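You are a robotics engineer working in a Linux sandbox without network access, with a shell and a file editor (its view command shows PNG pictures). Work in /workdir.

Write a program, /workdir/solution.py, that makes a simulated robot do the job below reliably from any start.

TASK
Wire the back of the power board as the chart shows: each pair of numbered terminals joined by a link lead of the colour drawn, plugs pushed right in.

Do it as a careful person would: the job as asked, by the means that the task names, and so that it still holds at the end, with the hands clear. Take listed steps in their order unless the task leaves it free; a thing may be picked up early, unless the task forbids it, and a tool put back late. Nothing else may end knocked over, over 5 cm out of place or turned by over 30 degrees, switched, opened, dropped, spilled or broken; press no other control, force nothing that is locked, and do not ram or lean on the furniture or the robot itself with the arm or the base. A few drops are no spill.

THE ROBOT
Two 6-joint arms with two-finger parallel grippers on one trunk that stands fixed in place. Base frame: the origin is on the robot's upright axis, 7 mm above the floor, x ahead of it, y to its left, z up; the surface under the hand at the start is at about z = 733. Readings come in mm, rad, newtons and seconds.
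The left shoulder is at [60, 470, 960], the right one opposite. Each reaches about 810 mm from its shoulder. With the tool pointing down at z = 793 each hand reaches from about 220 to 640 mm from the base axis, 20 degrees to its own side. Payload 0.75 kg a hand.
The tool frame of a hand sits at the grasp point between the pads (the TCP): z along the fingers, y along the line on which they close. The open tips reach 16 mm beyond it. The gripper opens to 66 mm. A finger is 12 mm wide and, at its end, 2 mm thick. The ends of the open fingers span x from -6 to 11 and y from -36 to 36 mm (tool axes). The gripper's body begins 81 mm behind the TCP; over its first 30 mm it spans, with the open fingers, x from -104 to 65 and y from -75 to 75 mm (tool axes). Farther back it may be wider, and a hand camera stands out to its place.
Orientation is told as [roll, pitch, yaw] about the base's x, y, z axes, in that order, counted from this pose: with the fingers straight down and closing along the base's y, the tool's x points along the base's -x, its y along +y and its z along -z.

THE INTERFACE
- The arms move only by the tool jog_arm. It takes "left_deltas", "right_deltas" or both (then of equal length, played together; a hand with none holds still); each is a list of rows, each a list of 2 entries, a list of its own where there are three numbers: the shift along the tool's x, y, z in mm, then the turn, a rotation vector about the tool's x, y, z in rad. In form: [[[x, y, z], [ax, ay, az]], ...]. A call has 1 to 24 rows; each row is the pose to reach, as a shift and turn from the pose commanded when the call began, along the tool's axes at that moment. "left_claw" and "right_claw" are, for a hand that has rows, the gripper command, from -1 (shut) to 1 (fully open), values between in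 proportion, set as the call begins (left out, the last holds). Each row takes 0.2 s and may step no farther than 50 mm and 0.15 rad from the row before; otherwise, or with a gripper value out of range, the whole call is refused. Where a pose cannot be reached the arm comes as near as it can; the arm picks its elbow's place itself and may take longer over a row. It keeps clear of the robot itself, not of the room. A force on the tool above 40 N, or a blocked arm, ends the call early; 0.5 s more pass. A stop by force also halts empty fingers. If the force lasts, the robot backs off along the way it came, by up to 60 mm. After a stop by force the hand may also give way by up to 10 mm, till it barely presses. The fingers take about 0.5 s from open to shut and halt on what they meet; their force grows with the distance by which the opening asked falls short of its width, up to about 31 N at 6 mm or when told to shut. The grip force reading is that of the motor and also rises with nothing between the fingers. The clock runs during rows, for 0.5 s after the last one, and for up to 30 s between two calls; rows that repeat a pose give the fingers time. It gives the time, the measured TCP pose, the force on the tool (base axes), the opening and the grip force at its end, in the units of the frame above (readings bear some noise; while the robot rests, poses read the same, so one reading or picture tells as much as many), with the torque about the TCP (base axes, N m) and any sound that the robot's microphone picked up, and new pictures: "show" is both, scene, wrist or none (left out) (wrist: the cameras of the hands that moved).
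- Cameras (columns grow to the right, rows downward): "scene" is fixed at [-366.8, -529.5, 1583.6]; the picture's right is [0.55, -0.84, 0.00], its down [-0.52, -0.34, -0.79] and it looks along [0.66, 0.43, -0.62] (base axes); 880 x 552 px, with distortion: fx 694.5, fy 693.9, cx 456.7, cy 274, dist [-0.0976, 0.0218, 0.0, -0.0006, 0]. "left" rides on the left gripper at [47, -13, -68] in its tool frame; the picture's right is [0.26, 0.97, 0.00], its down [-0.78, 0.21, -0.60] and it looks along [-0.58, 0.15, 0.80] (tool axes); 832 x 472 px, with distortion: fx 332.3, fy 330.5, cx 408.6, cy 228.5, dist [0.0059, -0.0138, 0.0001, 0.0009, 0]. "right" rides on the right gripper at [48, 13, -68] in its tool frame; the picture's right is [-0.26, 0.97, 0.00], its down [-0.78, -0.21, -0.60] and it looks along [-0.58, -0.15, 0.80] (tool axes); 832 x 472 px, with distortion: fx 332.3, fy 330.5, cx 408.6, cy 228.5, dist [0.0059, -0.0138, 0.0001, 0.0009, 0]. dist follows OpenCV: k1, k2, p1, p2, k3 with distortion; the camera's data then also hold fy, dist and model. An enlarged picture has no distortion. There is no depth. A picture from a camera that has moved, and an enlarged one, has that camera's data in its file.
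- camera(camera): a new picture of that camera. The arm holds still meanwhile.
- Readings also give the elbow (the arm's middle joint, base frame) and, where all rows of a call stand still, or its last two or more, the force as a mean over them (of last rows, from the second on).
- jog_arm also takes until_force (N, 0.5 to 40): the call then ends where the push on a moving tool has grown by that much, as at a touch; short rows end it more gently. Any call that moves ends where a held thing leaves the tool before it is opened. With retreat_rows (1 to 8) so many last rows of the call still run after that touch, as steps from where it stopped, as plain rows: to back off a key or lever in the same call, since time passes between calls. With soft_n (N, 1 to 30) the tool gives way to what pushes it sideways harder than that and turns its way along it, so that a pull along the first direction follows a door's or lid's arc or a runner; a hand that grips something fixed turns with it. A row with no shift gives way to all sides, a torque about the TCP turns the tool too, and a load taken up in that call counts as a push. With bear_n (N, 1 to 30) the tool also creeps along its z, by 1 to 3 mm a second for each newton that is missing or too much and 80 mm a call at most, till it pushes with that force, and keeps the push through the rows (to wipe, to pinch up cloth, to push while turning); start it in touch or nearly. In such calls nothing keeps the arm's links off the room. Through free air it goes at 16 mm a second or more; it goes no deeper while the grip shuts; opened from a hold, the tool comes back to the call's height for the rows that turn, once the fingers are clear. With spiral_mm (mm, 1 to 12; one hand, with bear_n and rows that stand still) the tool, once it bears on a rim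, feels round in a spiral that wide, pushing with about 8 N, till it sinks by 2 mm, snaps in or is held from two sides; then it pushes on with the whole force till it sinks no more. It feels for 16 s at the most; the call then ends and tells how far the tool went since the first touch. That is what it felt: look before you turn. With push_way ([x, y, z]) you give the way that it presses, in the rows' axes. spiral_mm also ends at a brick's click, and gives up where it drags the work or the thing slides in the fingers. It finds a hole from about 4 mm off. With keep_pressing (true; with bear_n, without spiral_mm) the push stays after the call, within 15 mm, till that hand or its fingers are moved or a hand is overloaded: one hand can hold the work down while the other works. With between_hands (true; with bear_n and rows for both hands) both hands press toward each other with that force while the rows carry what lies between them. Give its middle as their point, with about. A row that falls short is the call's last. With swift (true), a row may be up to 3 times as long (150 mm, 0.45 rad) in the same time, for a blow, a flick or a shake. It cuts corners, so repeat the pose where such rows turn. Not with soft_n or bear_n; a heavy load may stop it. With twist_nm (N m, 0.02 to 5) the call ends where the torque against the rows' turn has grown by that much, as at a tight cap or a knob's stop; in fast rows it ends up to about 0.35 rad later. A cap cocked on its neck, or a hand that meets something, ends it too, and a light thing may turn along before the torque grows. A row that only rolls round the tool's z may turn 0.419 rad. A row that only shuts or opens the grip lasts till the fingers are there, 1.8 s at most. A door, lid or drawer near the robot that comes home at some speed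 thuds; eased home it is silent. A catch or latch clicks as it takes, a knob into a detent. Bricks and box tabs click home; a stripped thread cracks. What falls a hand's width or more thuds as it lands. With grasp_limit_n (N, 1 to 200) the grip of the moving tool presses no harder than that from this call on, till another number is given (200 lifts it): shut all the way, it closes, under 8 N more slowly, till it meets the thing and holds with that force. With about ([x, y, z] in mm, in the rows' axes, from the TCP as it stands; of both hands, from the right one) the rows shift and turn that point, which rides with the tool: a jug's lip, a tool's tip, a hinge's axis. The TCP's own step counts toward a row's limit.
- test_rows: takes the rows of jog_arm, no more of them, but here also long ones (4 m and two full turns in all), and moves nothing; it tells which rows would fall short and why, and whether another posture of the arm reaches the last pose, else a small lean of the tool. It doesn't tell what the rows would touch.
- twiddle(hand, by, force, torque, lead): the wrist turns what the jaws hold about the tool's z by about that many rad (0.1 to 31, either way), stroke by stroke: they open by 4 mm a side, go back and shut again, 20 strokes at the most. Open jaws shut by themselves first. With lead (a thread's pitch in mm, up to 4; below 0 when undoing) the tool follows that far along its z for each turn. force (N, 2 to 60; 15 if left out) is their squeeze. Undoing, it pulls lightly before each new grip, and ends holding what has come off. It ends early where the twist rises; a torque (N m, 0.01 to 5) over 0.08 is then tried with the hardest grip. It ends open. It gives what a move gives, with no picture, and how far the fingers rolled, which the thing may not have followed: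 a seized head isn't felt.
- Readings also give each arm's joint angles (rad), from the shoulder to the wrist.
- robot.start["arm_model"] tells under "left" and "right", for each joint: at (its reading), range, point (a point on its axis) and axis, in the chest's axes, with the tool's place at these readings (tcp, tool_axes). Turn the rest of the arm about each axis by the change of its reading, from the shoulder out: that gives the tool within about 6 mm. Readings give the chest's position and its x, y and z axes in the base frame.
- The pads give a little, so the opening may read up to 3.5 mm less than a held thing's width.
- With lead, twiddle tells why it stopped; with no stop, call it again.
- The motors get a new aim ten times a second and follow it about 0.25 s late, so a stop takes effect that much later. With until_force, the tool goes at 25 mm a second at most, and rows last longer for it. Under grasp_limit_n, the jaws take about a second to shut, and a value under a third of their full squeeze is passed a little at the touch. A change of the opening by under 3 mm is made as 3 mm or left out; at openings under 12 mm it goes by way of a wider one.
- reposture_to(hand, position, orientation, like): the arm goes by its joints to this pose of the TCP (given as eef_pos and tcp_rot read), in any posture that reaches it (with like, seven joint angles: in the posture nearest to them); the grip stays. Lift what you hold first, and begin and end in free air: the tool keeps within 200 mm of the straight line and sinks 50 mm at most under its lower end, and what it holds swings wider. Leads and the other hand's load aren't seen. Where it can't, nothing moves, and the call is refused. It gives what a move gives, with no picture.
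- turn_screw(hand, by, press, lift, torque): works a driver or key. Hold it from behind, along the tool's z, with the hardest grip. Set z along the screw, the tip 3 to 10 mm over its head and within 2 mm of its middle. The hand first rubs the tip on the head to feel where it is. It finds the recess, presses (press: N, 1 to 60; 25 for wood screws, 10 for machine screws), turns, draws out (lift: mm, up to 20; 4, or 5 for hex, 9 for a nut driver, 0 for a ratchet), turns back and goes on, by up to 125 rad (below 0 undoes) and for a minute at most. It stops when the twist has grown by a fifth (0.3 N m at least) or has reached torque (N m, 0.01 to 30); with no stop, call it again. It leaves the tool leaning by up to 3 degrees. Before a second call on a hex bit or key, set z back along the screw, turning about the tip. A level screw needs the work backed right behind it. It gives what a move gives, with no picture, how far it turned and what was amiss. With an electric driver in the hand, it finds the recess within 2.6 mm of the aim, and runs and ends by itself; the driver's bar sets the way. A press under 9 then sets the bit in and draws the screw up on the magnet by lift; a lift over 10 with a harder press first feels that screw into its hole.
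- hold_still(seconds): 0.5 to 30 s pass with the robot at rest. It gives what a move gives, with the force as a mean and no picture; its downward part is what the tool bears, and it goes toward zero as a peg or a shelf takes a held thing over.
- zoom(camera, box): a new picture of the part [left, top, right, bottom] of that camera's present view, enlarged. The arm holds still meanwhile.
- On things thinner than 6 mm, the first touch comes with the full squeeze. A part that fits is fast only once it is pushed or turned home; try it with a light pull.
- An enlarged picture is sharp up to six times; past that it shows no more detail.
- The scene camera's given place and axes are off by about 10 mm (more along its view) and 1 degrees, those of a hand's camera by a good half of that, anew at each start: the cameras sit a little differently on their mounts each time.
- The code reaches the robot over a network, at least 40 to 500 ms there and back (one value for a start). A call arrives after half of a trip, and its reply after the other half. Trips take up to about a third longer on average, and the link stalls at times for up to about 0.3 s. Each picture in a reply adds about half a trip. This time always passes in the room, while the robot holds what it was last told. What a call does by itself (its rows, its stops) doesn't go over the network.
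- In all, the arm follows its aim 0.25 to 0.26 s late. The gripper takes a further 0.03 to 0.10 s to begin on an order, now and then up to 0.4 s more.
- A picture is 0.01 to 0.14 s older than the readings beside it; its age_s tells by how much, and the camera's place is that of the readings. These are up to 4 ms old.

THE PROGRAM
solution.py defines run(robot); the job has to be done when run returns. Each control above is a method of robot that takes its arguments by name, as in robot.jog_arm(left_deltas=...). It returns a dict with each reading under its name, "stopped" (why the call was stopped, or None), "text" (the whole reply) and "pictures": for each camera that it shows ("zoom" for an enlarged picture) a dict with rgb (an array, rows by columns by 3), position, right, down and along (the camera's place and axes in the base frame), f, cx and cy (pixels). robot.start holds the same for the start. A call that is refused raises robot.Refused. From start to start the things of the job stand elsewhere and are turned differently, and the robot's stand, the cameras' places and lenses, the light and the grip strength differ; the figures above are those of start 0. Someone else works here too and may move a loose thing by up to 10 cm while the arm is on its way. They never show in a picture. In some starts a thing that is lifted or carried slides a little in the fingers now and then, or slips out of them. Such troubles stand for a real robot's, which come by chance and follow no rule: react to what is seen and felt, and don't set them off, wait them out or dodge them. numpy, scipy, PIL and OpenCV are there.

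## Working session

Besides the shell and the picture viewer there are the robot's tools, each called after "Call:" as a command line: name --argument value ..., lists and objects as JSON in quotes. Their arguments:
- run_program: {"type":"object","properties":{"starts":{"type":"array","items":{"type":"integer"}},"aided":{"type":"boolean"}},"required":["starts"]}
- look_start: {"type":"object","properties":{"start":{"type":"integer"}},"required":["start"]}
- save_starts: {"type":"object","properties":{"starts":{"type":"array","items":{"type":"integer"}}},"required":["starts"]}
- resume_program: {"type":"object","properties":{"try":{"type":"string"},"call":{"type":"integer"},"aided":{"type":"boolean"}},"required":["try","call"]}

Start 0 reads:
time: 0.0
left_eef_pos: [308.4, 173.3, 1075.7]
left_tcp_rot: [0.012, 0.009, -0.002]
left_wrist_force: [0.1, 0.3, 0.6]
left_moment: [0.03, 0.03, 0.0]
left_gripper_width: 66.0
left_grip_force: 0.0
left_joint angles: [0.874, 0.105, 0.0, 1.388, 0.0, 1.665, 0.871]
left_elbow: [118.0, 399.9, 1252.0]
right_eef_pos: [347.7, -52.5, 971.8]
right_tcp_rot: [-0.016, 0.011, 0.005]
right_wrist_force: [0.1, -0.1, -0.1]
right_moment: [-0.02, 0.03, -0.06]
right_gripper_width: 66.0
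right_grip_force: 0.1
right_joint angles: [0.967, 0.564, 0.0, 1.04, 0.0, 1.557, 0.962]
right_elbow: [179.9, -297.1, 1182.0]
chest position: [0.1, -0.2, 960.0]
chest axes: [[1.0, 0.0, 0.0], [0.0, 1.0, 0.0], [0.0, 0.0, 1.0]]
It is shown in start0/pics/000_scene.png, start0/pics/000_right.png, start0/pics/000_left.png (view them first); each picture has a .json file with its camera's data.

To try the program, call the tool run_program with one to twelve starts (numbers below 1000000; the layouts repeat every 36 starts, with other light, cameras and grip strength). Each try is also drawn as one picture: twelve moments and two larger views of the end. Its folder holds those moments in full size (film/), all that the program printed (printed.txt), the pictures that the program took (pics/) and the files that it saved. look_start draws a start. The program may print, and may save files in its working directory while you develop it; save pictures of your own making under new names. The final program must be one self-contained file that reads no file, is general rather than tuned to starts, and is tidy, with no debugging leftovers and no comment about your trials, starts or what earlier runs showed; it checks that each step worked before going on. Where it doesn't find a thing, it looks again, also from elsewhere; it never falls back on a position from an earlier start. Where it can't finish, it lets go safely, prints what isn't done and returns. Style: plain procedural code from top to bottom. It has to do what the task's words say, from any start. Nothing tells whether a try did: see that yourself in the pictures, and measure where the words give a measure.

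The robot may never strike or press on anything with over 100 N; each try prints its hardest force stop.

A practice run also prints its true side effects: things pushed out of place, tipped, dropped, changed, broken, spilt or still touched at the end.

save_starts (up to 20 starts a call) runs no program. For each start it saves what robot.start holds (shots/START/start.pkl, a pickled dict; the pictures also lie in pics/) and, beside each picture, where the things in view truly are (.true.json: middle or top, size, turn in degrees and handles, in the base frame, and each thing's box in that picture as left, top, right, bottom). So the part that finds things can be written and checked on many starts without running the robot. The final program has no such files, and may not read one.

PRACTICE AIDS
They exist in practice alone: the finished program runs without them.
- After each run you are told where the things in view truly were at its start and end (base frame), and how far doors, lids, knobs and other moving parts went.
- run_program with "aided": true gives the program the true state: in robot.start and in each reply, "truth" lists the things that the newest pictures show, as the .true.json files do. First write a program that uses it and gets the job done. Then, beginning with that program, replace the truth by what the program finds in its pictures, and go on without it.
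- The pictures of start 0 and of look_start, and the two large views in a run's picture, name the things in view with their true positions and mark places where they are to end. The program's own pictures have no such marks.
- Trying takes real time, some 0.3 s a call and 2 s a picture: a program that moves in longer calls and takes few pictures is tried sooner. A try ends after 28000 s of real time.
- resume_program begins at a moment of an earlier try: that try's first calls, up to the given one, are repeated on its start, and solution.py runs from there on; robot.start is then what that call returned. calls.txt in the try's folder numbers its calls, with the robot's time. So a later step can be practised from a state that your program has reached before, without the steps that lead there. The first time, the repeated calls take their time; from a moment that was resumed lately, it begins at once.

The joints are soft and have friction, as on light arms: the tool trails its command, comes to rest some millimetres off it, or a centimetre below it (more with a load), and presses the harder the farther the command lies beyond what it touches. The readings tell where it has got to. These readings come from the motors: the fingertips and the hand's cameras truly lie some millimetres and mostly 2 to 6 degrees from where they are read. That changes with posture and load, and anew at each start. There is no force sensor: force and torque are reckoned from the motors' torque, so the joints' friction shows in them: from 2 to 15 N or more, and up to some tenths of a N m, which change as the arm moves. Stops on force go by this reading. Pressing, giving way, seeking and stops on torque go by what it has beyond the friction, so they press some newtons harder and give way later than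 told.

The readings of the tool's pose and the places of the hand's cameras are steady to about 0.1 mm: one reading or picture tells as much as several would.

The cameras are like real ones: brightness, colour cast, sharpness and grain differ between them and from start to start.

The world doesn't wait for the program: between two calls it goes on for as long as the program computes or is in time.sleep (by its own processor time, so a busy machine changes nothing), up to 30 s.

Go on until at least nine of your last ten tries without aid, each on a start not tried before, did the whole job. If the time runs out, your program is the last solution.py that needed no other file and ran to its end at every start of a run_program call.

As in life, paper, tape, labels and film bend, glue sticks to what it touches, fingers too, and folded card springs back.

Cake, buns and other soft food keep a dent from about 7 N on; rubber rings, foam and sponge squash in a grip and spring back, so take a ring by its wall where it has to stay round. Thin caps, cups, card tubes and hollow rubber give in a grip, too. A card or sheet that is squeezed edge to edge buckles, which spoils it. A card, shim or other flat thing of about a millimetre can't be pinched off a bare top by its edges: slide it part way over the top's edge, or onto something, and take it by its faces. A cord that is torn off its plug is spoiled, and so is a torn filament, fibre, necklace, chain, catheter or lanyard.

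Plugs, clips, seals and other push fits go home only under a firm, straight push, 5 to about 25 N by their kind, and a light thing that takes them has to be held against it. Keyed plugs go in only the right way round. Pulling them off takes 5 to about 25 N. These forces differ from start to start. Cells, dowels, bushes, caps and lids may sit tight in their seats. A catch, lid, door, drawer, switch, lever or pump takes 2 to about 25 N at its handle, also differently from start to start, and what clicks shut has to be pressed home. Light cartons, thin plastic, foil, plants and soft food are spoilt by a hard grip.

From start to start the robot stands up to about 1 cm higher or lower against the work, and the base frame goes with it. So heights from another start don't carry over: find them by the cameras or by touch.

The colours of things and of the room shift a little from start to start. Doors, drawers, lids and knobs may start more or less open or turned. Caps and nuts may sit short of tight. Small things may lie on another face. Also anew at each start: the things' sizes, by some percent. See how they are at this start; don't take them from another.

```bash
cd /workdir; ls -laR . | head -50; cat start0/pics/*.json
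```

```text
.:
total 16
drwxr-xr-x  4 agent agent 4096 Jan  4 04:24 .
drwxr-xr-x 22 root  root  4096 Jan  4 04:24 ..
drwxr-xr-x  2 agent agent 4096 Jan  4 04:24 pics
drwxr-xr-x  3 agent agent 4096 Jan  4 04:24 start0

./pics:
total 8
drwxr-xr-x 2 agent agent 4096 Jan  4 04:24 .
drwxr-xr-x 4 agent agent 4096 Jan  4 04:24 ..

./start0:
total 12
drwxr-xr-x 3 agent agent 4096 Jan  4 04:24 .
drwxr-xr-x 4 agent agent 4096 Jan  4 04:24 ..
drwxr-xr-x 2 agent agent 4096 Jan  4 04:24 pics

./start0/pics:
total 1712
drwxr-xr-x 2 agent agent   4096 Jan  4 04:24 .
drwxr-xr-x 3 agent agent   4096 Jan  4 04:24 ..
-rw-r--r-- 1 agent agent    271 Jan  1  1970 000_left.json
-rw-r--r-- 1 agent agent 553520 Jan  1  1970 000_left.png
-rw-r--r-- 1 agent agent    276 Jan  1  1970 000_right.json
-rw-r--r-- 1 agent agent 471620 Jan  1  1970 000_right.png
-rw-r--r-- 1 agent agent    273 Jan  1  1970 000_scene.json
-rw-r--r-- 1 agent agent 696954 Jan  1  1970 000_scene.png
{"position": [261.3, 160.0, 1142.9], "right": [-0.2547, 0.967, 0.0119], "down": [0.7815, 0.1986, 0.5914], "along": [0.5694, 0.16, -0.8063], "f": 332.3, "cx": 408.6, "cy": 228.5, "fy": 330.5, "dist": [0.0059, -0.0138, 0.0001, 0.0009, 0], "model": "radial", "age_s": 0.101}{"position": [301.2, -38.8, 1039.9], "right": [0.2507, 0.9679, -0.0196], "down": [0.7831, -0.1909, 0.5919], "along": [0.5691, -0.1638, -0.8058], "f": 332.3, "cx": 408.6, "cy": 228.5, "fy": 330.5, "dist": [0.0059, -0.0138, 0.0001, 0.0009, 0], "model": "radial", "age_s": 0.085}{"position": [-366.8, -529.5, 1583.6], "right": [0.5472, -0.837, 0.0], "down": [-0.5162, -0.3374, -0.7872], "along": [0.6589, 0.4308, -0.6167], "f": 694.5, "cx": 456.7, "cy": 274.0, "fy": 693.9, "dist": [-0.0976, 0.0218, 0.0, -0.0006, 0], "model": "radial", "age_s": 0.107}
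```

View /workdir/start0/pics/000_scene.png

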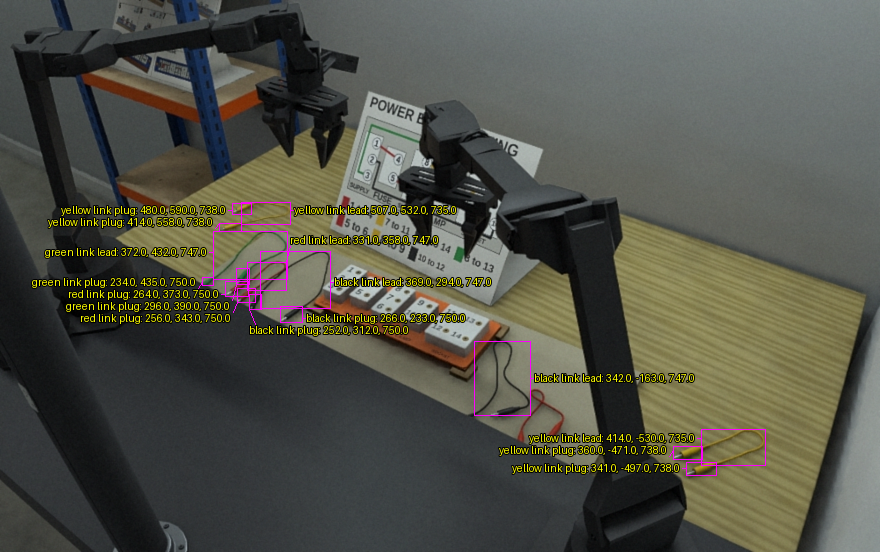

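View /workdir/start0/pics/000_right.png

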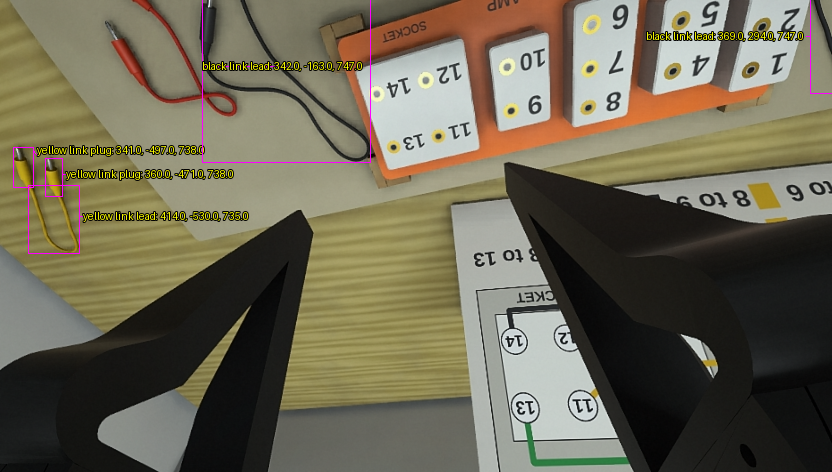

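View /workdir/start0/pics/000_left.png

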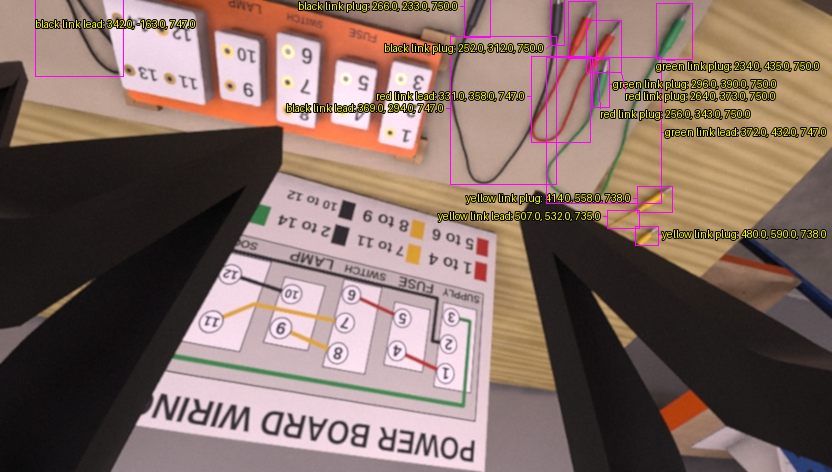

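Call:
save_starts --starts '[0,1,2,3,4,5,6,7,8,9,10,11,12,13,14,15,16,17,18,19]'

```text
shots/0: start.pkl, pics/000_scene.true.json, pics/000_right.true.json, pics/000_left.true.json
shots/1: start.pkl, pics/000_scene.true.json, pics/000_right.true.json, pics/000_left.true.json
shots/2: start.pkl, pics/000_scene.true.json, pics/000_right.true.json, pics/000_left.true.json
shots/3: start.pkl, pics/000_scene.true.json, pics/000_right.true.json, pics/000_left.true.json
shots/4: start.pkl, pics/000_scene.true.json, pics/000_right.true.json, pics/000_left.true.json
shots/5: start.pkl, pics/000_scene.true.json, pics/000_right.true.json, pics/000_left.true.json
shots/6: start.pkl, pics/000_scene.true.json, pics/000_right.true.json, pics/000_left.true.json
shots/7: start.pkl, pics/000_scene.true.json, pics/000_right.true.json, pics/000_left.true.json
shots/8: start.pkl, pics/000_scene.true.json, pics/000_right.true.json, pics/000_left.true.json
shots/9: start.pkl, pics/000_scene.true.json, pics/000_right.true.json, pics/000_left.true.json
shots/10: start.pkl, pics/000_scene.true.json, pics/000_right.true.json, pics/000_left.true.json
shots/11: start.pkl, pics/000_scene.true.json, pics/000_right.true.json, pics/000_left.true.json
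shots/12: start.pkl, pics/000_scene.true.json, pics/000_right.true.json, pics/000_left.true.json
shots/13: start.pkl, pics/000_scene.true.json, pics/000_right.true.json, pics/000_left.true.json
shots/14: start.pkl, pics/000_scene.true.json, pics/000_right.true.json, pics/000_left.true.json
shots/15: start.pkl, pics/000_scene.true.json, pics/000_right.true.json, pics/000_left.true.json
shots/16: start.pkl, pics/000_scene.true.json, pics/000_right.true.json, pics/000_left.true.json
shots/17: start.pkl, pics/000_scene.true.json, pics/000_right.true.json, pics/000_left.true.json
shots/18: start.pkl, pics/000_scene.true.json, pics/000_right.true.json, pics/000_left.true.json
shots/19: start.pkl, pics/000_scene.true.json, pics/000_right.true.json, pics/000_left.true.json
```

```bash
cd /workdir; nproc; free -g; python3 -c "import cv2, scipy, numpy, sys; print(cv2.__version__, scipy.__version__, numpy.__version__, sys.version)"; pip list 2>/dev/null; which gcc g++ cc
```

```text
2
               total        used        free      shared  buff/cache   available
Mem:               3           0           3           0           0           3
Swap:              0           0           0
4.12.0 1.16.1 2.3.5 3.13.15 (main, Aug  5 2026, 12:25:43) [GCC 15.3.0]which: no gcc in (/usr/local/sbin:/usr/local/bin:/usr/sbin:/usr/bin:/sbin:/bin)
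which: no g++ in (/usr/local/sbin:/usr/local/bin:/usr/sbin:/usr/bin:/sbin:/bin)
which: no cc in (/usr/local/sbin:/usr/local/bin:/usr/sbin:/usr/bin:/sbin:/bin)
```

```bash
cd /workdir; ls shots/0 shots/0/pics; cat shots/0/pics/*.true.json; python3 -c "
import pickle
s=pickle.load(open('shots/0/start.pkl','rb'))
for k,v in s.items():
    if k=='pictures':
        for c,p in v.items(): print(c,{a:(b if a!='rgb' else b.shape) for a,b in p.items()})
    else: print(k,repr(v))
"
```

```text
shots/0:
pics
start.pkl

shots/0/pics:
000_left.json
000_left.png
000_left.true.json
000_right.json
000_right.png
000_right.true.json
000_scene.json
000_scene.png
000_scene.true.json
{"time_s": 0.0, "things": [{"name": "yellow link lead", "centre": [507.0, 532.0, 735.0], "corners": [[435.0, 549.0, 738.0], [527.0, 492.0, 735.0], [544.0, 519.0, 735.0], [502.0, 585.0, 738.0]], "top_z": 738.0, "box": [607, 210, 639, 228]}, {"name": "yellow link plug", "centre": [480.0, 590.0, 738.0], "size": [10.0, 10.0, 50.0], "yaw": 77.0, "tilt": 90, "foot_top_z": [733.0, 744.0], "box": [635, 226, 658, 245]}, {"name": "yellow link plug", "centre": [414.0, 558.0, 738.0], "size": [10.0, 10.0, 50.0], "yaw": 66.0, "tilt": 90, "foot_top_z": [733.0, 743.0], "box": [637, 186, 672, 212]}, {"name": "green link lead", "centre": [372.0, 432.0, 747.0], "corners": [[257.0, 436.0, 750.0], [318.0, 397.0, 750.0], [429.0, 406.0, 747.0], [430.0, 472.0, 746.0]], "top_z": 750.0, "box": [546, 57, 661, 203]}, {"name": "green link plug", "centre": [234.0, 435.0, 750.0], "size": [10.0, 10.0, 50.0], "yaw": 93.0, "tilt": 90, "foot_top_z": [745.0, 755.0], "box": [656, 3, 692, 59]}, {"name": "green link plug", "centre": [296.0, 390.0, 750.0], "size": [10.0, 10.0, 50.0], "yaw": 107.0, "tilt": 90, "foot_top_z": [744.0, 756.0], "box": [592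, 58, 609, 107]}, {"name": "red link lead", "centre": [331.0, 358.0, 747.0], "corners": [[287.0, 370.0, 750.0], [279.0, 344.0, 750.0], [368.0, 345.0, 747.0], [369.0, 371.0, 747.0]], "top_z": 750.0, "box": [531, 56, 590, 142]}, {"name": "red link plug", "centre": [264.0, 373.0, 750.0], "size": [10.0, 10.0, 50.0], "yaw": 84.0, "tilt": 90, "foot_top_z": [745.0, 755.0], "box": [586, 20, 621, 72]}, {"name": "red link plug", "centre": [256.0, 343.0, 750.0], "size": [10.0, 10.0, 50.0], "yaw": 92.0, "tilt": 90, "foot_top_z": [745.0, 755.0], "box": [568, 1, 596, 58]}, {"name": "black link lead", "centre": [369.0, 294.0, 747.0], "corners": [[273.0, 321.0, 750.0], [288.0, 231.0, 750.0], [443.0, 297.0, 747.0], [440.0, 321.0, 747.0]], "top_z": 750.0, "box": [450, 36, 556, 184]}, {"name": "black link plug", "centre": [252.0, 312.0, 750.0], "size": [10.0, 10.0, 50.0], "yaw": 113.0, "tilt": 90, "foot_top_z": [744.0, 756.0], "box": [550, -14, 564, 45]}, {"name": "black link plug", "centre": [266.0, 233.0, 750.0], "size": [10.0, 10.0, 50.0], "yaw": 85.0, "tilt": 90, "foot_top_z": [745.0, 755.0], "box": [464, -21, 490, 37]}, {"name": "yellow link lead", "centre": [414.0, -530.0, 735.0], "corners": [[359.0, -510.0, 738.0], [444.0, -565.0, 735.0], [457.0, -544.0, 735.0], [378.0, -485.0, 738.0]], "top_z": 738.0}, {"name": "yellow link plug", "centre": [360.0, -471.0, 738.0], "size": [10.0, 10.0, 50.0], "yaw": 54.0, "tilt": 90, "foot_top_z": [733.0, 743.0]}, {"name": "yellow link plug", "centre": [341.0, -497.0, 738.0], "size": [10.0, 10.0, 50.0], "yaw": 54.0, "tilt": 90, "foot_top_z": [733.0, 743.0]}, {"name": "black link lead", "centre": [342.0, -163.0, 747.0], "corners": [[243.0, -165.0, 750.0], [302.0, -226.0, 748.0], [411.0, -137.0, 747.0], [408.0, -117.0, 748.0]], "top_z": 750.0, "box":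 [35, -29, 123, 76]}]}{"time_s": 0.0, "things": [{"name": "yellow link lead", "centre": [507.0, 532.0, 735.0], "corners": [[435.0, 549.0, 738.0], [527.0, 492.0, 735.0], [544.0, 519.0, 735.0], [502.0, 585.0, 738.0]], "top_z": 738.0}, {"name": "yellow link plug", "centre": [480.0, 590.0, 738.0], "size": [10.0, 10.0, 50.0], "yaw": 77.0, "tilt": 90, "foot_top_z": [733.0, 744.0]}, {"name": "yellow link plug", "centre": [414.0, 558.0, 738.0], "size": [10.0, 10.0, 50.0], "yaw": 66.0, "tilt": 90, "foot_top_z": [733.0, 743.0]}, {"name": "green link lead", "centre": [372.0, 432.0, 747.0], "corners": [[257.0, 436.0, 750.0], [318.0, 397.0, 750.0], [429.0, 406.0, 747.0], [430.0, 472.0, 746.0]], "top_z": 750.0}, {"name": "green link plug", "centre": [234.0, 435.0, 750.0], "size": [10.0, 10.0, 50.0], "yaw": 93.0, "tilt": 90, "foot_top_z": [745.0, 755.0]}, {"name": "green link plug", "centre": [296.0, 390.0, 750.0], "size": [10.0, 10.0, 50.0], "yaw": 107.0, "tilt": 90, "foot_top_z": [744.0, 756.0]}, {"name": "red link lead", "centre": [331.0, 358.0, 747.0], "corners": [[287.0, 370.0, 750.0], [279.0, 344.0, 750.0], [368.0, 345.0, 747.0], [369.0, 371.0, 747.0]], "top_z": 750.0}, {"name": "red link plug", "centre": [264.0, 373.0, 750.0], "size": [10.0, 10.0, 50.0], "yaw": 84.0, "tilt": 90, "foot_top_z": [745.0, 755.0]}, {"name": "red link plug", "centre": [256.0, 343.0, 750.0], "size": [10.0, 10.0, 50.0], "yaw": 92.0, "tilt": 90, "foot_top_z": [745.0, 755.0]}, {"name": "black link lead", "centre": [369.0, 294.0, 747.0], "corners": [[273.0, 321.0, 750.0], [288.0, 231.0, 750.0], [443.0, 297.0, 747.0], [440.0, 321.0, 747.0]], "top_z": 750.0, "box": [810, -20, 852, 93]}, {"name": "black link plug", "centre": [252.0, 312.0, 750.0], "size": [10.0, 10.0, 50.0], "yaw": 113.0, "tilt": 90, "foot_top_z":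 [744.0, 756.0]}, {"name": "black link plug", "centre": [266.0, 233.0, 750.0], "size": [10.0, 10.0, 50.0], "yaw": 85.0, "tilt": 90, "foot_top_z": [745.0, 755.0]}, {"name": "yellow link lead", "centre": [414.0, -530.0, 735.0], "corners": [[359.0, -510.0, 738.0], [444.0, -565.0, 735.0], [457.0, -544.0, 735.0], [378.0, -485.0, 738.0]], "top_z": 738.0, "box": [28, 185, 79, 253]}, {"name": "yellow link plug", "centre": [360.0, -471.0, 738.0], "size": [10.0, 10.0, 50.0], "yaw": 54.0, "tilt": 90, "foot_top_z": [733.0, 743.0], "box": [45, 158, 62, 196]}, {"name": "yellow link plug", "centre": [341.0, -497.0, 738.0], "size": [10.0, 10.0, 50.0], "yaw": 54.0, "tilt": 90, "foot_top_z": [733.0, 743.0], "box": [13, 147, 33, 187]}, {"name": "black link lead", "centre": [342.0, -163.0, 747.0], "corners": [[243.0, -165.0, 750.0], [302.0, -226.0, 748.0], [411.0, -137.0, 747.0], [408.0, -117.0, 748.0]], "top_z": 750.0, "box": [202, -34, 370, 162]}]}{"time_s": 0.0, "things": [{"name": "yellow link lead", "centre": [507.0, 532.0, 735.0], "corners": [[435.0, 549.0, 738.0], [527.0, 492.0, 735.0], [544.0, 519.0, 735.0], [502.0, 585.0, 738.0]], "top_z": 738.0, "box": [241, 202, 290, 224]}, {"name": "yellow link plug", "centre": [480.0, 590.0, 738.0], "size": [10.0, 10.0, 50.0], "yaw": 77.0, "tilt": 90, "foot_top_z": [733.0, 744.0], "box": [232, 203, 251, 214]}, {"name": "yellow link plug", "centre": [414.0, 558.0, 738.0], "size": [10.0, 10.0, 50.0], "yaw": 66.0, "tilt": 90, "foot_top_z": [733.0, 743.0], "box": [219, 223, 241, 231]}, {"name": "green link lead", "centre": [372.0, 432.0, 747.0], "corners": [[257.0, 436.0, 750.0], [318.0, 397.0, 750.0], [429.0, 406.0, 747.0], [430.0, 472.0, 746.0]], "top_z": 750.0, "box": [213, 231, 287, 279]}, {"name": "green link plug", "centre": [234.0, 435.0, 750.0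], "size": [10.0, 10.0, 50.0], "yaw": 93.0, "tilt": 90, "foot_top_z": [745.0, 755.0], "box": [202, 277, 213, 285]}, {"name": "green link plug", "centre": [296.0, 390.0, 750.0], "size": [10.0, 10.0, 50.0], "yaw": 107.0, "tilt": 90, "foot_top_z": [744.0, 756.0], "box": [236, 268, 249, 284]}, {"name": "red link lead", "centre": [331.0, 358.0, 747.0], "corners": [[287.0, 370.0, 750.0], [279.0, 344.0, 750.0], [368.0, 345.0, 747.0], [369.0, 371.0, 747.0]], "top_z": 750.0, "box": [247, 262, 286, 290]}, {"name": "red link plug", "centre": [264.0, 373.0, 750.0], "size": [10.0, 10.0, 50.0], "yaw": 84.0, "tilt": 90, "foot_top_z": [745.0, 755.0], "box": [225, 281, 248, 296]}, {"name": "red link plug", "centre": [256.0, 343.0, 750.0], "size": [10.0, 10.0, 50.0], "yaw": 92.0, "tilt": 90, "foot_top_z": [745.0, 755.0], "box": [237, 288, 255, 302]}, {"name": "black link lead", "centre": [369.0, 294.0, 747.0], "corners": [[273.0, 321.0, 750.0], [288.0, 231.0, 750.0], [443.0, 297.0, 747.0], [440.0, 321.0, 747.0]], "top_z": 750.0, "box": [260, 251, 330, 308]}, {"name": "black link plug", "centre": [252.0, 312.0, 750.0], "size": [10.0, 10.0, 50.0], "yaw": 113.0, "tilt": 90, "foot_top_z": [744.0, 756.0], "box": [249, 294, 261, 309]}, {"name": "black link plug", "centre": [266.0, 233.0, 750.0], "size": [10.0, 10.0, 50.0], "yaw": 85.0, "tilt": 90, "foot_top_z": [745.0, 755.0], "box": [280, 306, 302, 322]}, {"name": "yellow link lead", "centre": [414.0, -530.0, 735.0], "corners": [[359.0, -510.0, 738.0], [444.0, -565.0, 735.0], [457.0, -544.0, 735.0], [378.0, -485.0, 738.0]], "top_z": 738.0, "box": [701, 429, 765, 465]}, {"name": "yellow link plug", "centre": [360.0, -471.0, 738.0], "size": [10.0, 10.0, 50.0], "yaw": 54.0, "tilt": 90, "foot_top_z": [733.0, 743.0], "box": [673, 446, 702, 459]}, {"name":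 "yellow link plug", "centre": [341.0, -497.0, 738.0], "size": [10.0, 10.0, 50.0], "yaw": 54.0, "tilt": 90, "foot_top_z": [733.0, 743.0], "box": [686, 462, 716, 475]}, {"name": "black link lead", "centre": [342.0, -163.0, 747.0], "corners": [[243.0, -165.0, 750.0], [302.0, -226.0, 748.0], [411.0, -137.0, 747.0], [408.0, -117.0, 748.0]], "top_z": 750.0, "box": [474, 341, 530, 415]}]}stopped None
text 'time: 0.0\nleft_eef_pos: [308.4, 173.3, 1075.7]\nleft_tcp_rot: [0.012, 0.009, -0.002]\nleft_wrist_force: [0.1, 0.3, 0.6]\nleft_moment: [0.03, 0.03, 0.0]\nleft_gripper_width: 66.0\nleft_grip_force: 0.0\nleft_joint angles: [0.874, 0.105, 0.0, 1.388, 0.0, 1.665, 0.871]\nleft_elbow: [118.0, 399.9, 1252.0]\nright_eef_pos: [347.7, -52.5, 971.8]\nright_tcp_rot: [-0.016, 0.011, 0.005]\nright_wrist_force: [0.1, -0.1, -0.1]\nright_moment: [-0.02, 0.03, -0.06]\nright_gripper_width: 66.0\nright_grip_force: 0.1\nright_joint angles: [0.967, 0.564, 0.0, 1.04, 0.0, 1.557, 0.962]\nright_elbow: [179.9, -297.1, 1182.0]\nchest position: [0.1, -0.2, 960.0]\nchest axes: [[1.0, 0.0, 0.0], [0.0, 1.0, 0.0], [0.0, 0.0, 1.0]]'
time 0.0
left_eef_pos [308.4, 173.3, 1075.7]
left_tcp_rot [0.012, 0.009, -0.002]
left_wrist_force [0.1, 0.3, 0.6]
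left_moment [0.03, 0.03, 0.0]
left_gripper_width 66.0
left_grip_force 0.0
left_joint angles [0.874, 0.105, 0.0, 1.388, 0.0, 1.665, 0.871]
left_elbow [118.0, 399.9, 1252.0]
right_eef_pos [347.7, -52.5, 971.8]
right_tcp_rot [-0.016, 0.011, 0.005]
right_wrist_force [0.1, -0.1, -0.1]
right_moment [-0.02, 0.03, -0.06]
right_gripper_width 66.0
right_grip_force 0.1
right_joint angles [0.967, 0.564, 0.0, 1.04, 0.0, 1.557, 0.962]
right_elbow [179.9, -297.1, 1182.0]
chest position [0.1, -0.2, 960.0]
chest axes [[1.0, 0.0, 0.0], [0.0, 1.0, 0.0], [0.0, 0.0, 1.0]]
scene {'position': array([-366.8, -529.5, 1583.6]), 'right': array([ 0.5472, -0.837 ,  0.    ]), 'down': array([-0.5162, -0.3374, -0.7872]), 'along': array([ 0.6589,  0.4308, -0.6167]), 'f': 694.5, 'cx': 456.7, 'cy': 274.0, 'fy': 693.9, 'dist': array([-0.0976,  0.0218,  0.    , -0.0006,  0.    ]), 'model': 'radial', 'age_s': 0.107, 'rgb': (552, 880, 3)}
right {'position': array([ 301.2,  -38.8, 1039.9]), 'right': array([ 0.2507,  0.9679, -0.0196]), 'down': array([ 0.7831, -0.1909,  0.5919]), 'along': array([ 0.5691, -0.1638, -0.8058]), 'f': 332.3, 'cx': 408.6, 'cy': 228.5, 'fy': 330.5, 'dist': array([ 0.0059, -0.0138,  0.0001,  0.0009,  0.    ]), 'model': 'radial', 'age_s': 0.085, 'rgb': (472, 832, 3)}
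left {'position': array([ 261.3,  160. , 1142.9]), 'right': array([-0.2547,  0.967 ,  0.0119]), 'down': array([0.7815, 0.1986, 0.5914]), 'along': array([ 0.5694,  0.16  , -0.8063]), 'f': 332.3, 'cx': 408.6, 'cy': 228.5, 'fy': 330.5, 'dist': array([ 0.0059, -0.0138,  0.0001,  0.0009,  0.    ]), 'model': 'radial', 'age_s': 0.101, 'rgb': (472, 832, 3)}
arm_model {'left': {'at': [0.87424, 0.10542, 0.0, 1.38736, -0.00035, 1.66452, 0.87144], 'range': [[-3.05433, 3.05433], [-1.81514, 1.22173], [0.0, 0.0], [0.03491, 3.10669], [-3.05433, 3.05433], [-1.8326, 2.19911], [-3.05433, 3.05433]], 'point': [[60.0, 470.0, -48.0], [60.0, 470.0, 0.0], [60.0, 470.0, 0.0], [118.3, 400.4, 292.1], [246.2, 247.4, 307.7], [310.2, 171.0, 315.4], [309.2, 172.2, 210.7]], 'axis': [[0.0, 0.0, -1.0], [0.767, 0.6416, 0.0], [0.0, 0.0, 0.0], [0.767, 0.6416, 0.0], [-0.6397, 0.7647, -0.0779], [0.767, 0.6417, 0.0004], [0.0097, -0.0122, 0.9999]], 'slides': [False, False, False, False, False, False, False], 'tcp': [308.3, 173.4, 115.7], 'tool_axes': [[-1.0, 0.0018, 0.0089], [0.0019, 0.9999, 0.0122], [-0.0089, 0.0122, -0.9999]]}, 'right': {'at': [0.96726, 0.56392, 0.0, 1.04057, 0.00035, 1.55596, 0.96185], 'range': [[-3.05433, 3.05433], [-1.81514, 1.22173], [0.0, 0.0], [0.03491, 3.10669], [-3.05433, 3.05433], [-1.8326, 2.19911], [-3.05433, 3.05433]], 'point': [[60.0, -470.0, -48.1], [60.0, -470.0, 0.0], [60.0, -470.0, 0.0], [179.6, -296.5, 221.7], [293.0, -132.0, 215.0], [349.7, -49.7, 211.6], [348.6, -51.3, 106.9]], 'axis': [[0.0, 0.0, 1.0], [-0.8234, 0.5675, 0.0], [0.0, 0.0, 0.0], [-0.8234, 0.5675, 0.0], [0.5672, 0.8229, -0.0337], [-0.8234, 0.5675, 0.0003], [-0.011, -0.0154, -0.9998]], 'slides': [False, False, False, False, False, False, False], 'tcp': [347.6, -52.7, 11.9], 'tool_axes': [[-0.9999, -0.0045, 0.0103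], [-0.0047, 0.9999, -0.0154], [-0.0102, -0.0154, -0.9998]]}}
```

```bash
cd /workdir; mkdir -p tmp; cat > montage.py <<'E'
import sys, cv2, numpy as np
def montage(ims, cols, scale=1.0):
    ims=[cv2.resize(i,None,fx=scale,fy=scale,interpolation=cv2.INTER_AREA if scale<1 else cv2.INTER_CUBIC) for i in ims]
    h=max(i.shape[0] for i in ims); w=max(i.shape[1] for i in ims)
    rows=(len(ims)+cols-1)//cols
    o=np.zeros((rows*h,cols*w,3),np.uint8)
    for k,i in enumerate(ims):
        o[k//cols*h:k//cols*h+i.shape[0],k%cols*w:k%cols*w+i.shape[1]]=i
    return o
if __name__=='__main__':
    out,cols,scale=sys.argv[1],int(sys.argv[2]),float(sys.argv[3])
    ims=[]
    for f in sys.argv[4:]:
        i=cv2.imread(f); cv2.putText(i,f[-28:],(5,20),0,0.6,(0,255,255),2); ims.append(i)
    cv2.imwrite(out,montage(ims,cols,scale))
E
python3 montage.py tmp/m1.png 2 1 shots/{1,2,3,4,5,6}/pics/000_scene.png; python3 montage.py tmp/m2.png 2 1 shots/{7,8,9,10,11,12}/pics/000_scene.png
```

```text
(no output)
```

View /workdir/tmp/m1.png

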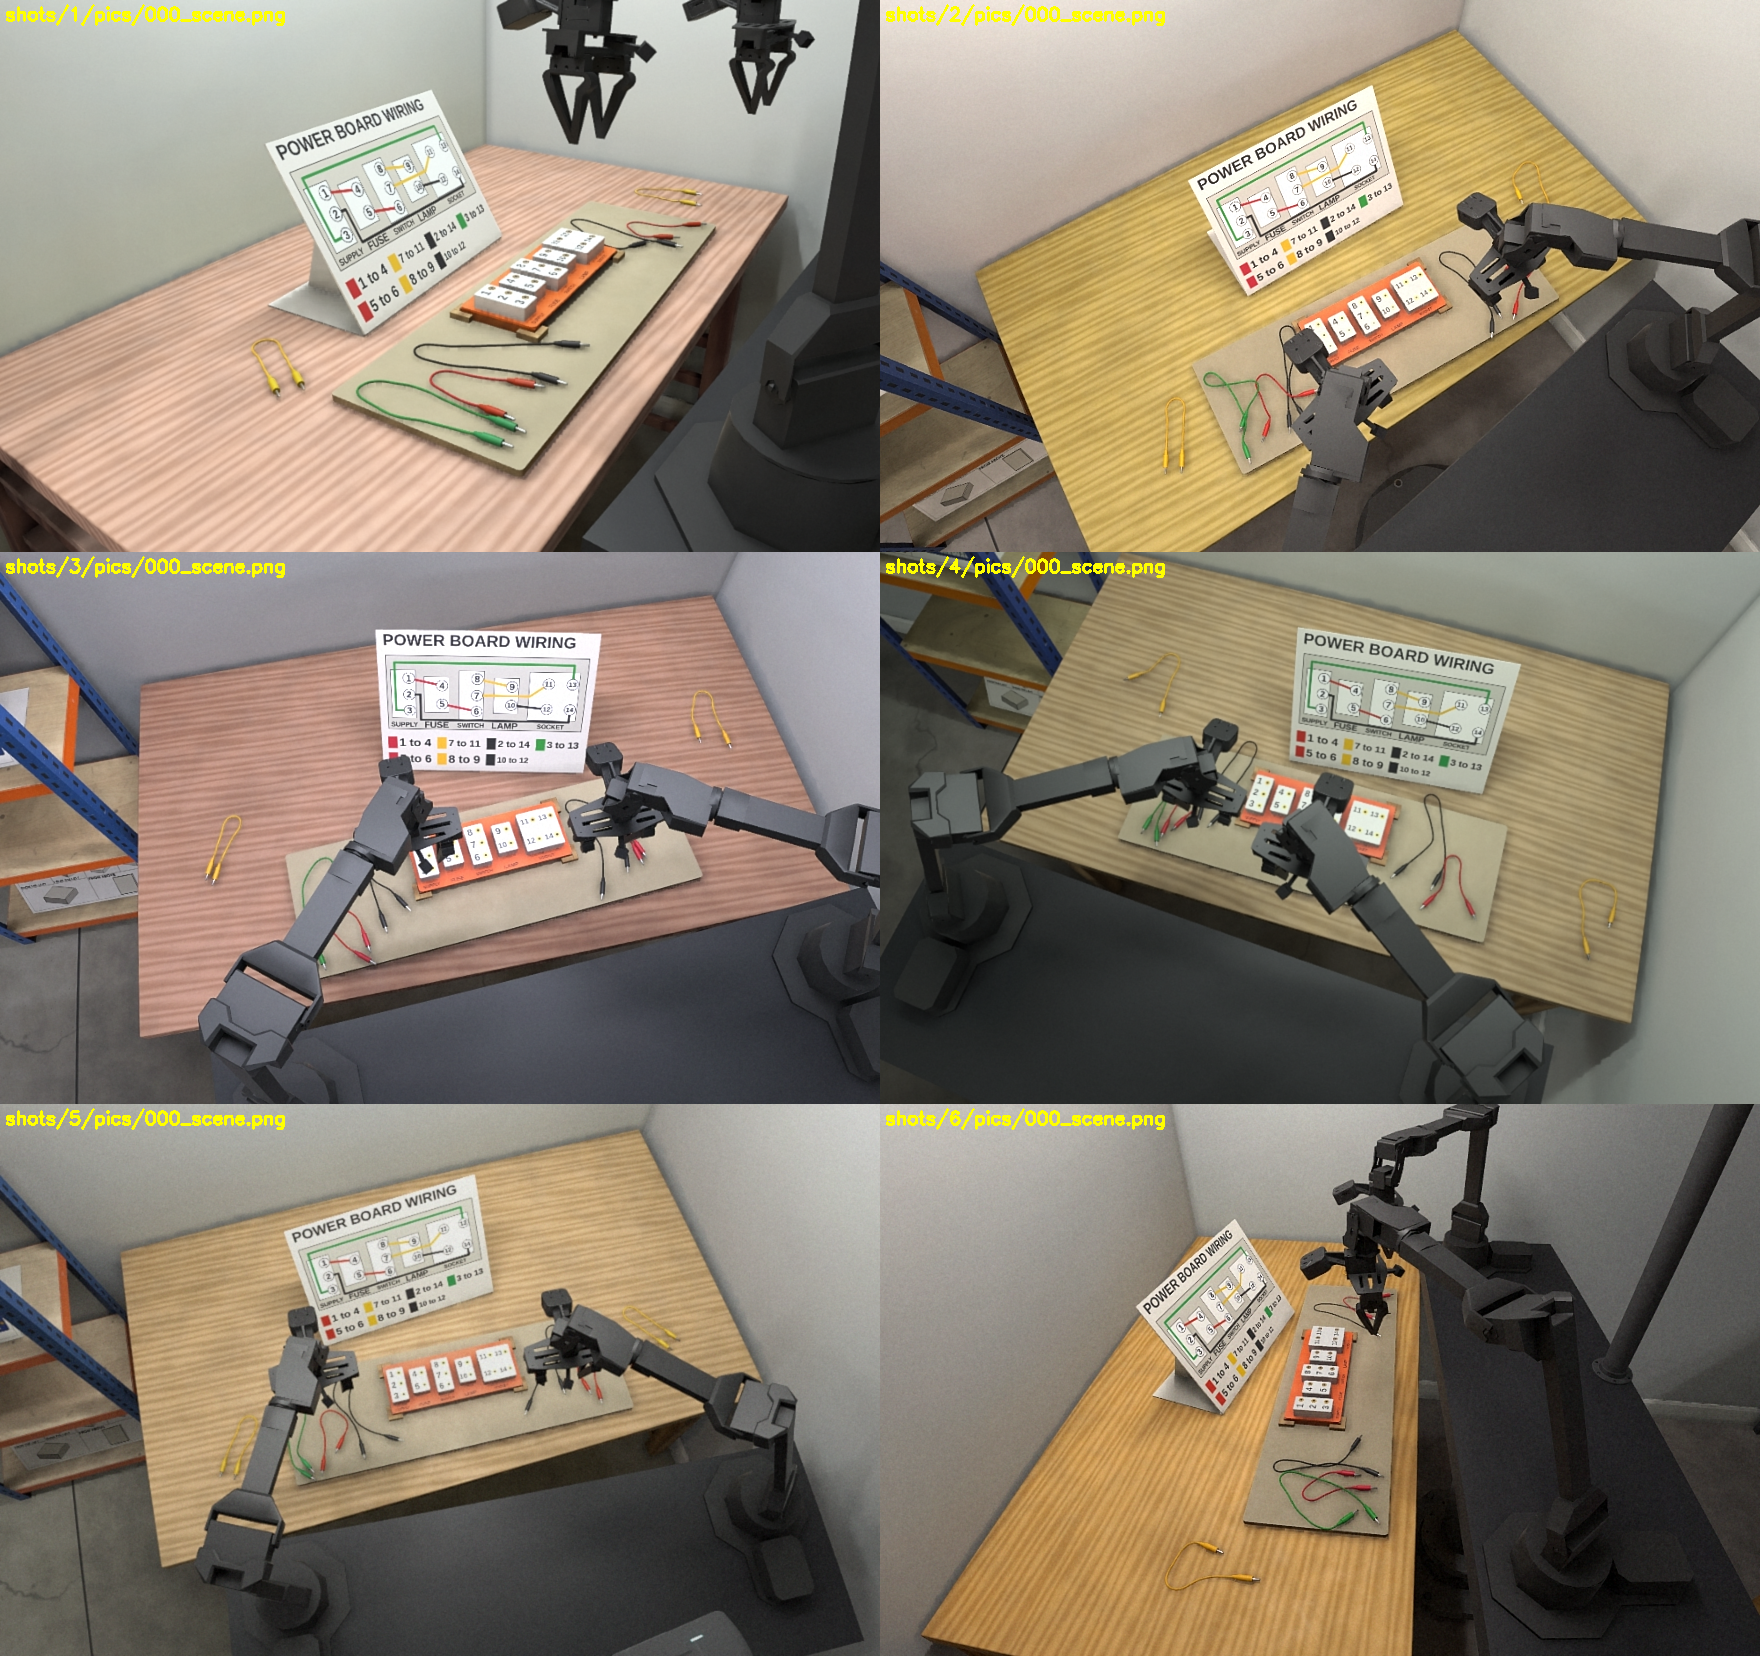

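View /workdir/tmp/m2.png

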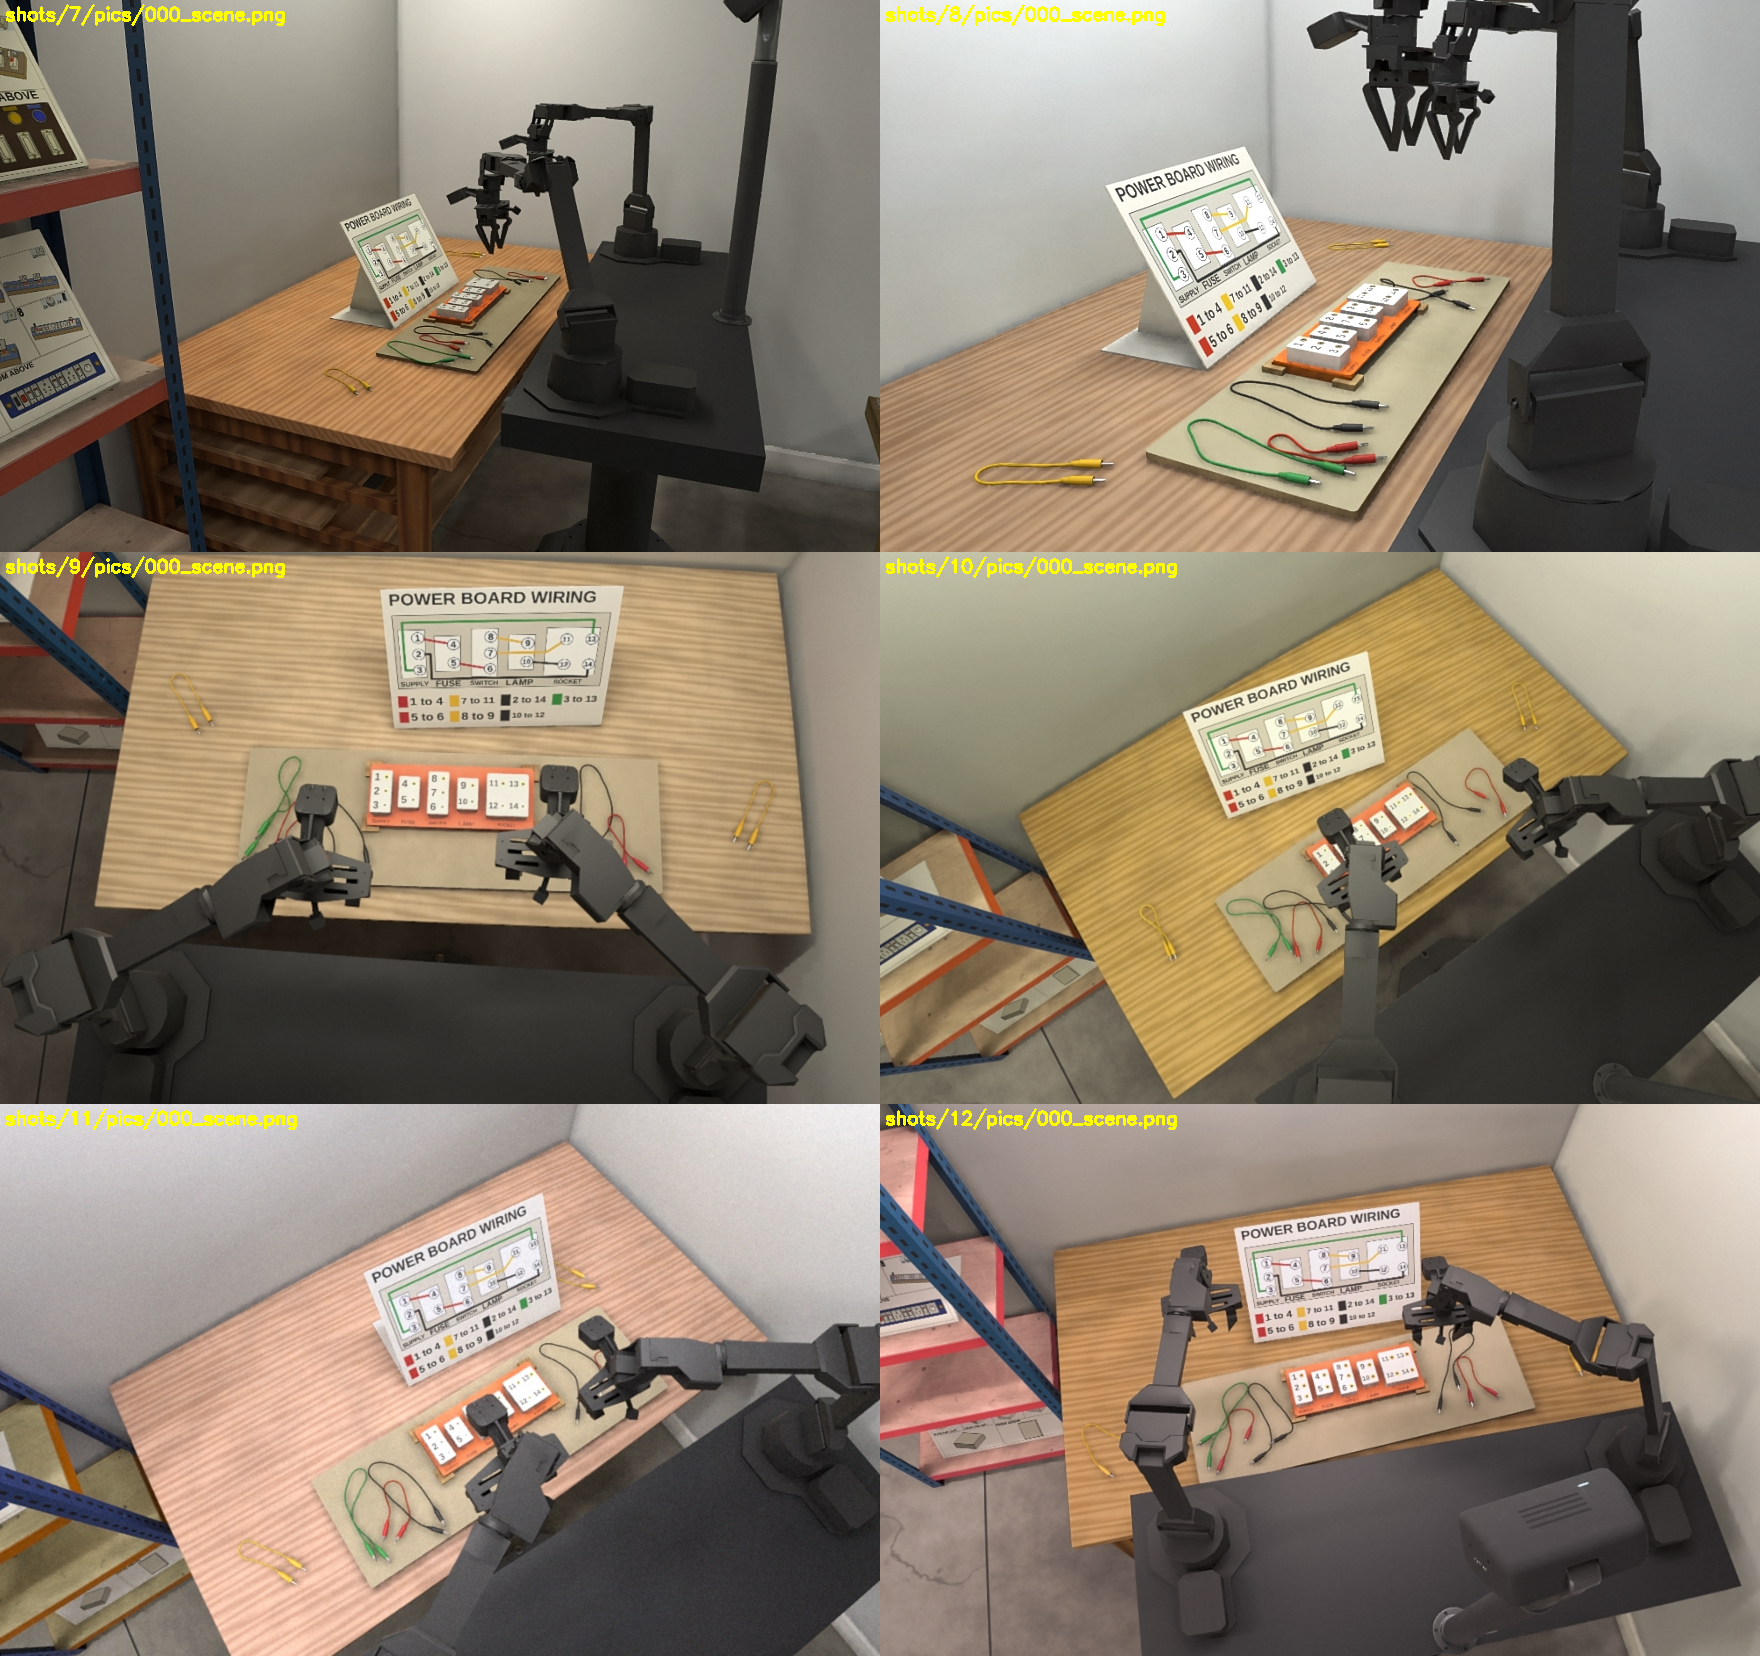

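Call:
save_starts --starts '[20,21,22,23,24,25,26,27,28,29,30,31,32,33,34,35]'

```text
shots/20: start.pkl, pics/000_scene.true.json, pics/000_right.true.json, pics/000_left.true.json
shots/21: start.pkl, pics/000_scene.true.json, pics/000_right.true.json, pics/000_left.true.json
shots/22: start.pkl, pics/000_scene.true.json, pics/000_right.true.json, pics/000_left.true.json
shots/23: start.pkl, pics/000_scene.true.json, pics/000_right.true.json, pics/000_left.true.json
shots/24: start.pkl, pics/000_scene.true.json, pics/000_right.true.json, pics/000_left.true.json
shots/25: start.pkl, pics/000_scene.true.json, pics/000_right.true.json, pics/000_left.true.json
shots/26: start.pkl, pics/000_scene.true.json, pics/000_right.true.json, pics/000_left.true.json
shots/27: start.pkl, pics/000_scene.true.json, pics/000_right.true.json, pics/000_left.true.json
shots/28: start.pkl, pics/000_scene.true.json, pics/000_right.true.json, pics/000_left.true.json
shots/29: start.pkl, pics/000_scene.true.json, pics/000_right.true.json, pics/000_left.true.json
shots/30: start.pkl, pics/000_scene.true.json, pics/000_right.true.json, pics/000_left.true.json
shots/31: start.pkl, pics/000_scene.true.json, pics/000_right.true.json, pics/000_left.true.json
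shots/32: start.pkl, pics/000_scene.true.json, pics/000_right.true.json, pics/000_left.true.json
shots/33: start.pkl, pics/000_scene.true.json, pics/000_right.true.json, pics/000_left.true.json
shots/34: start.pkl, pics/000_scene.true.json, pics/000_right.true.json, pics/000_left.true.json
shots/35: start.pkl, pics/000_scene.true.json, pics/000_right.true.json, pics/000_left.true.json
```

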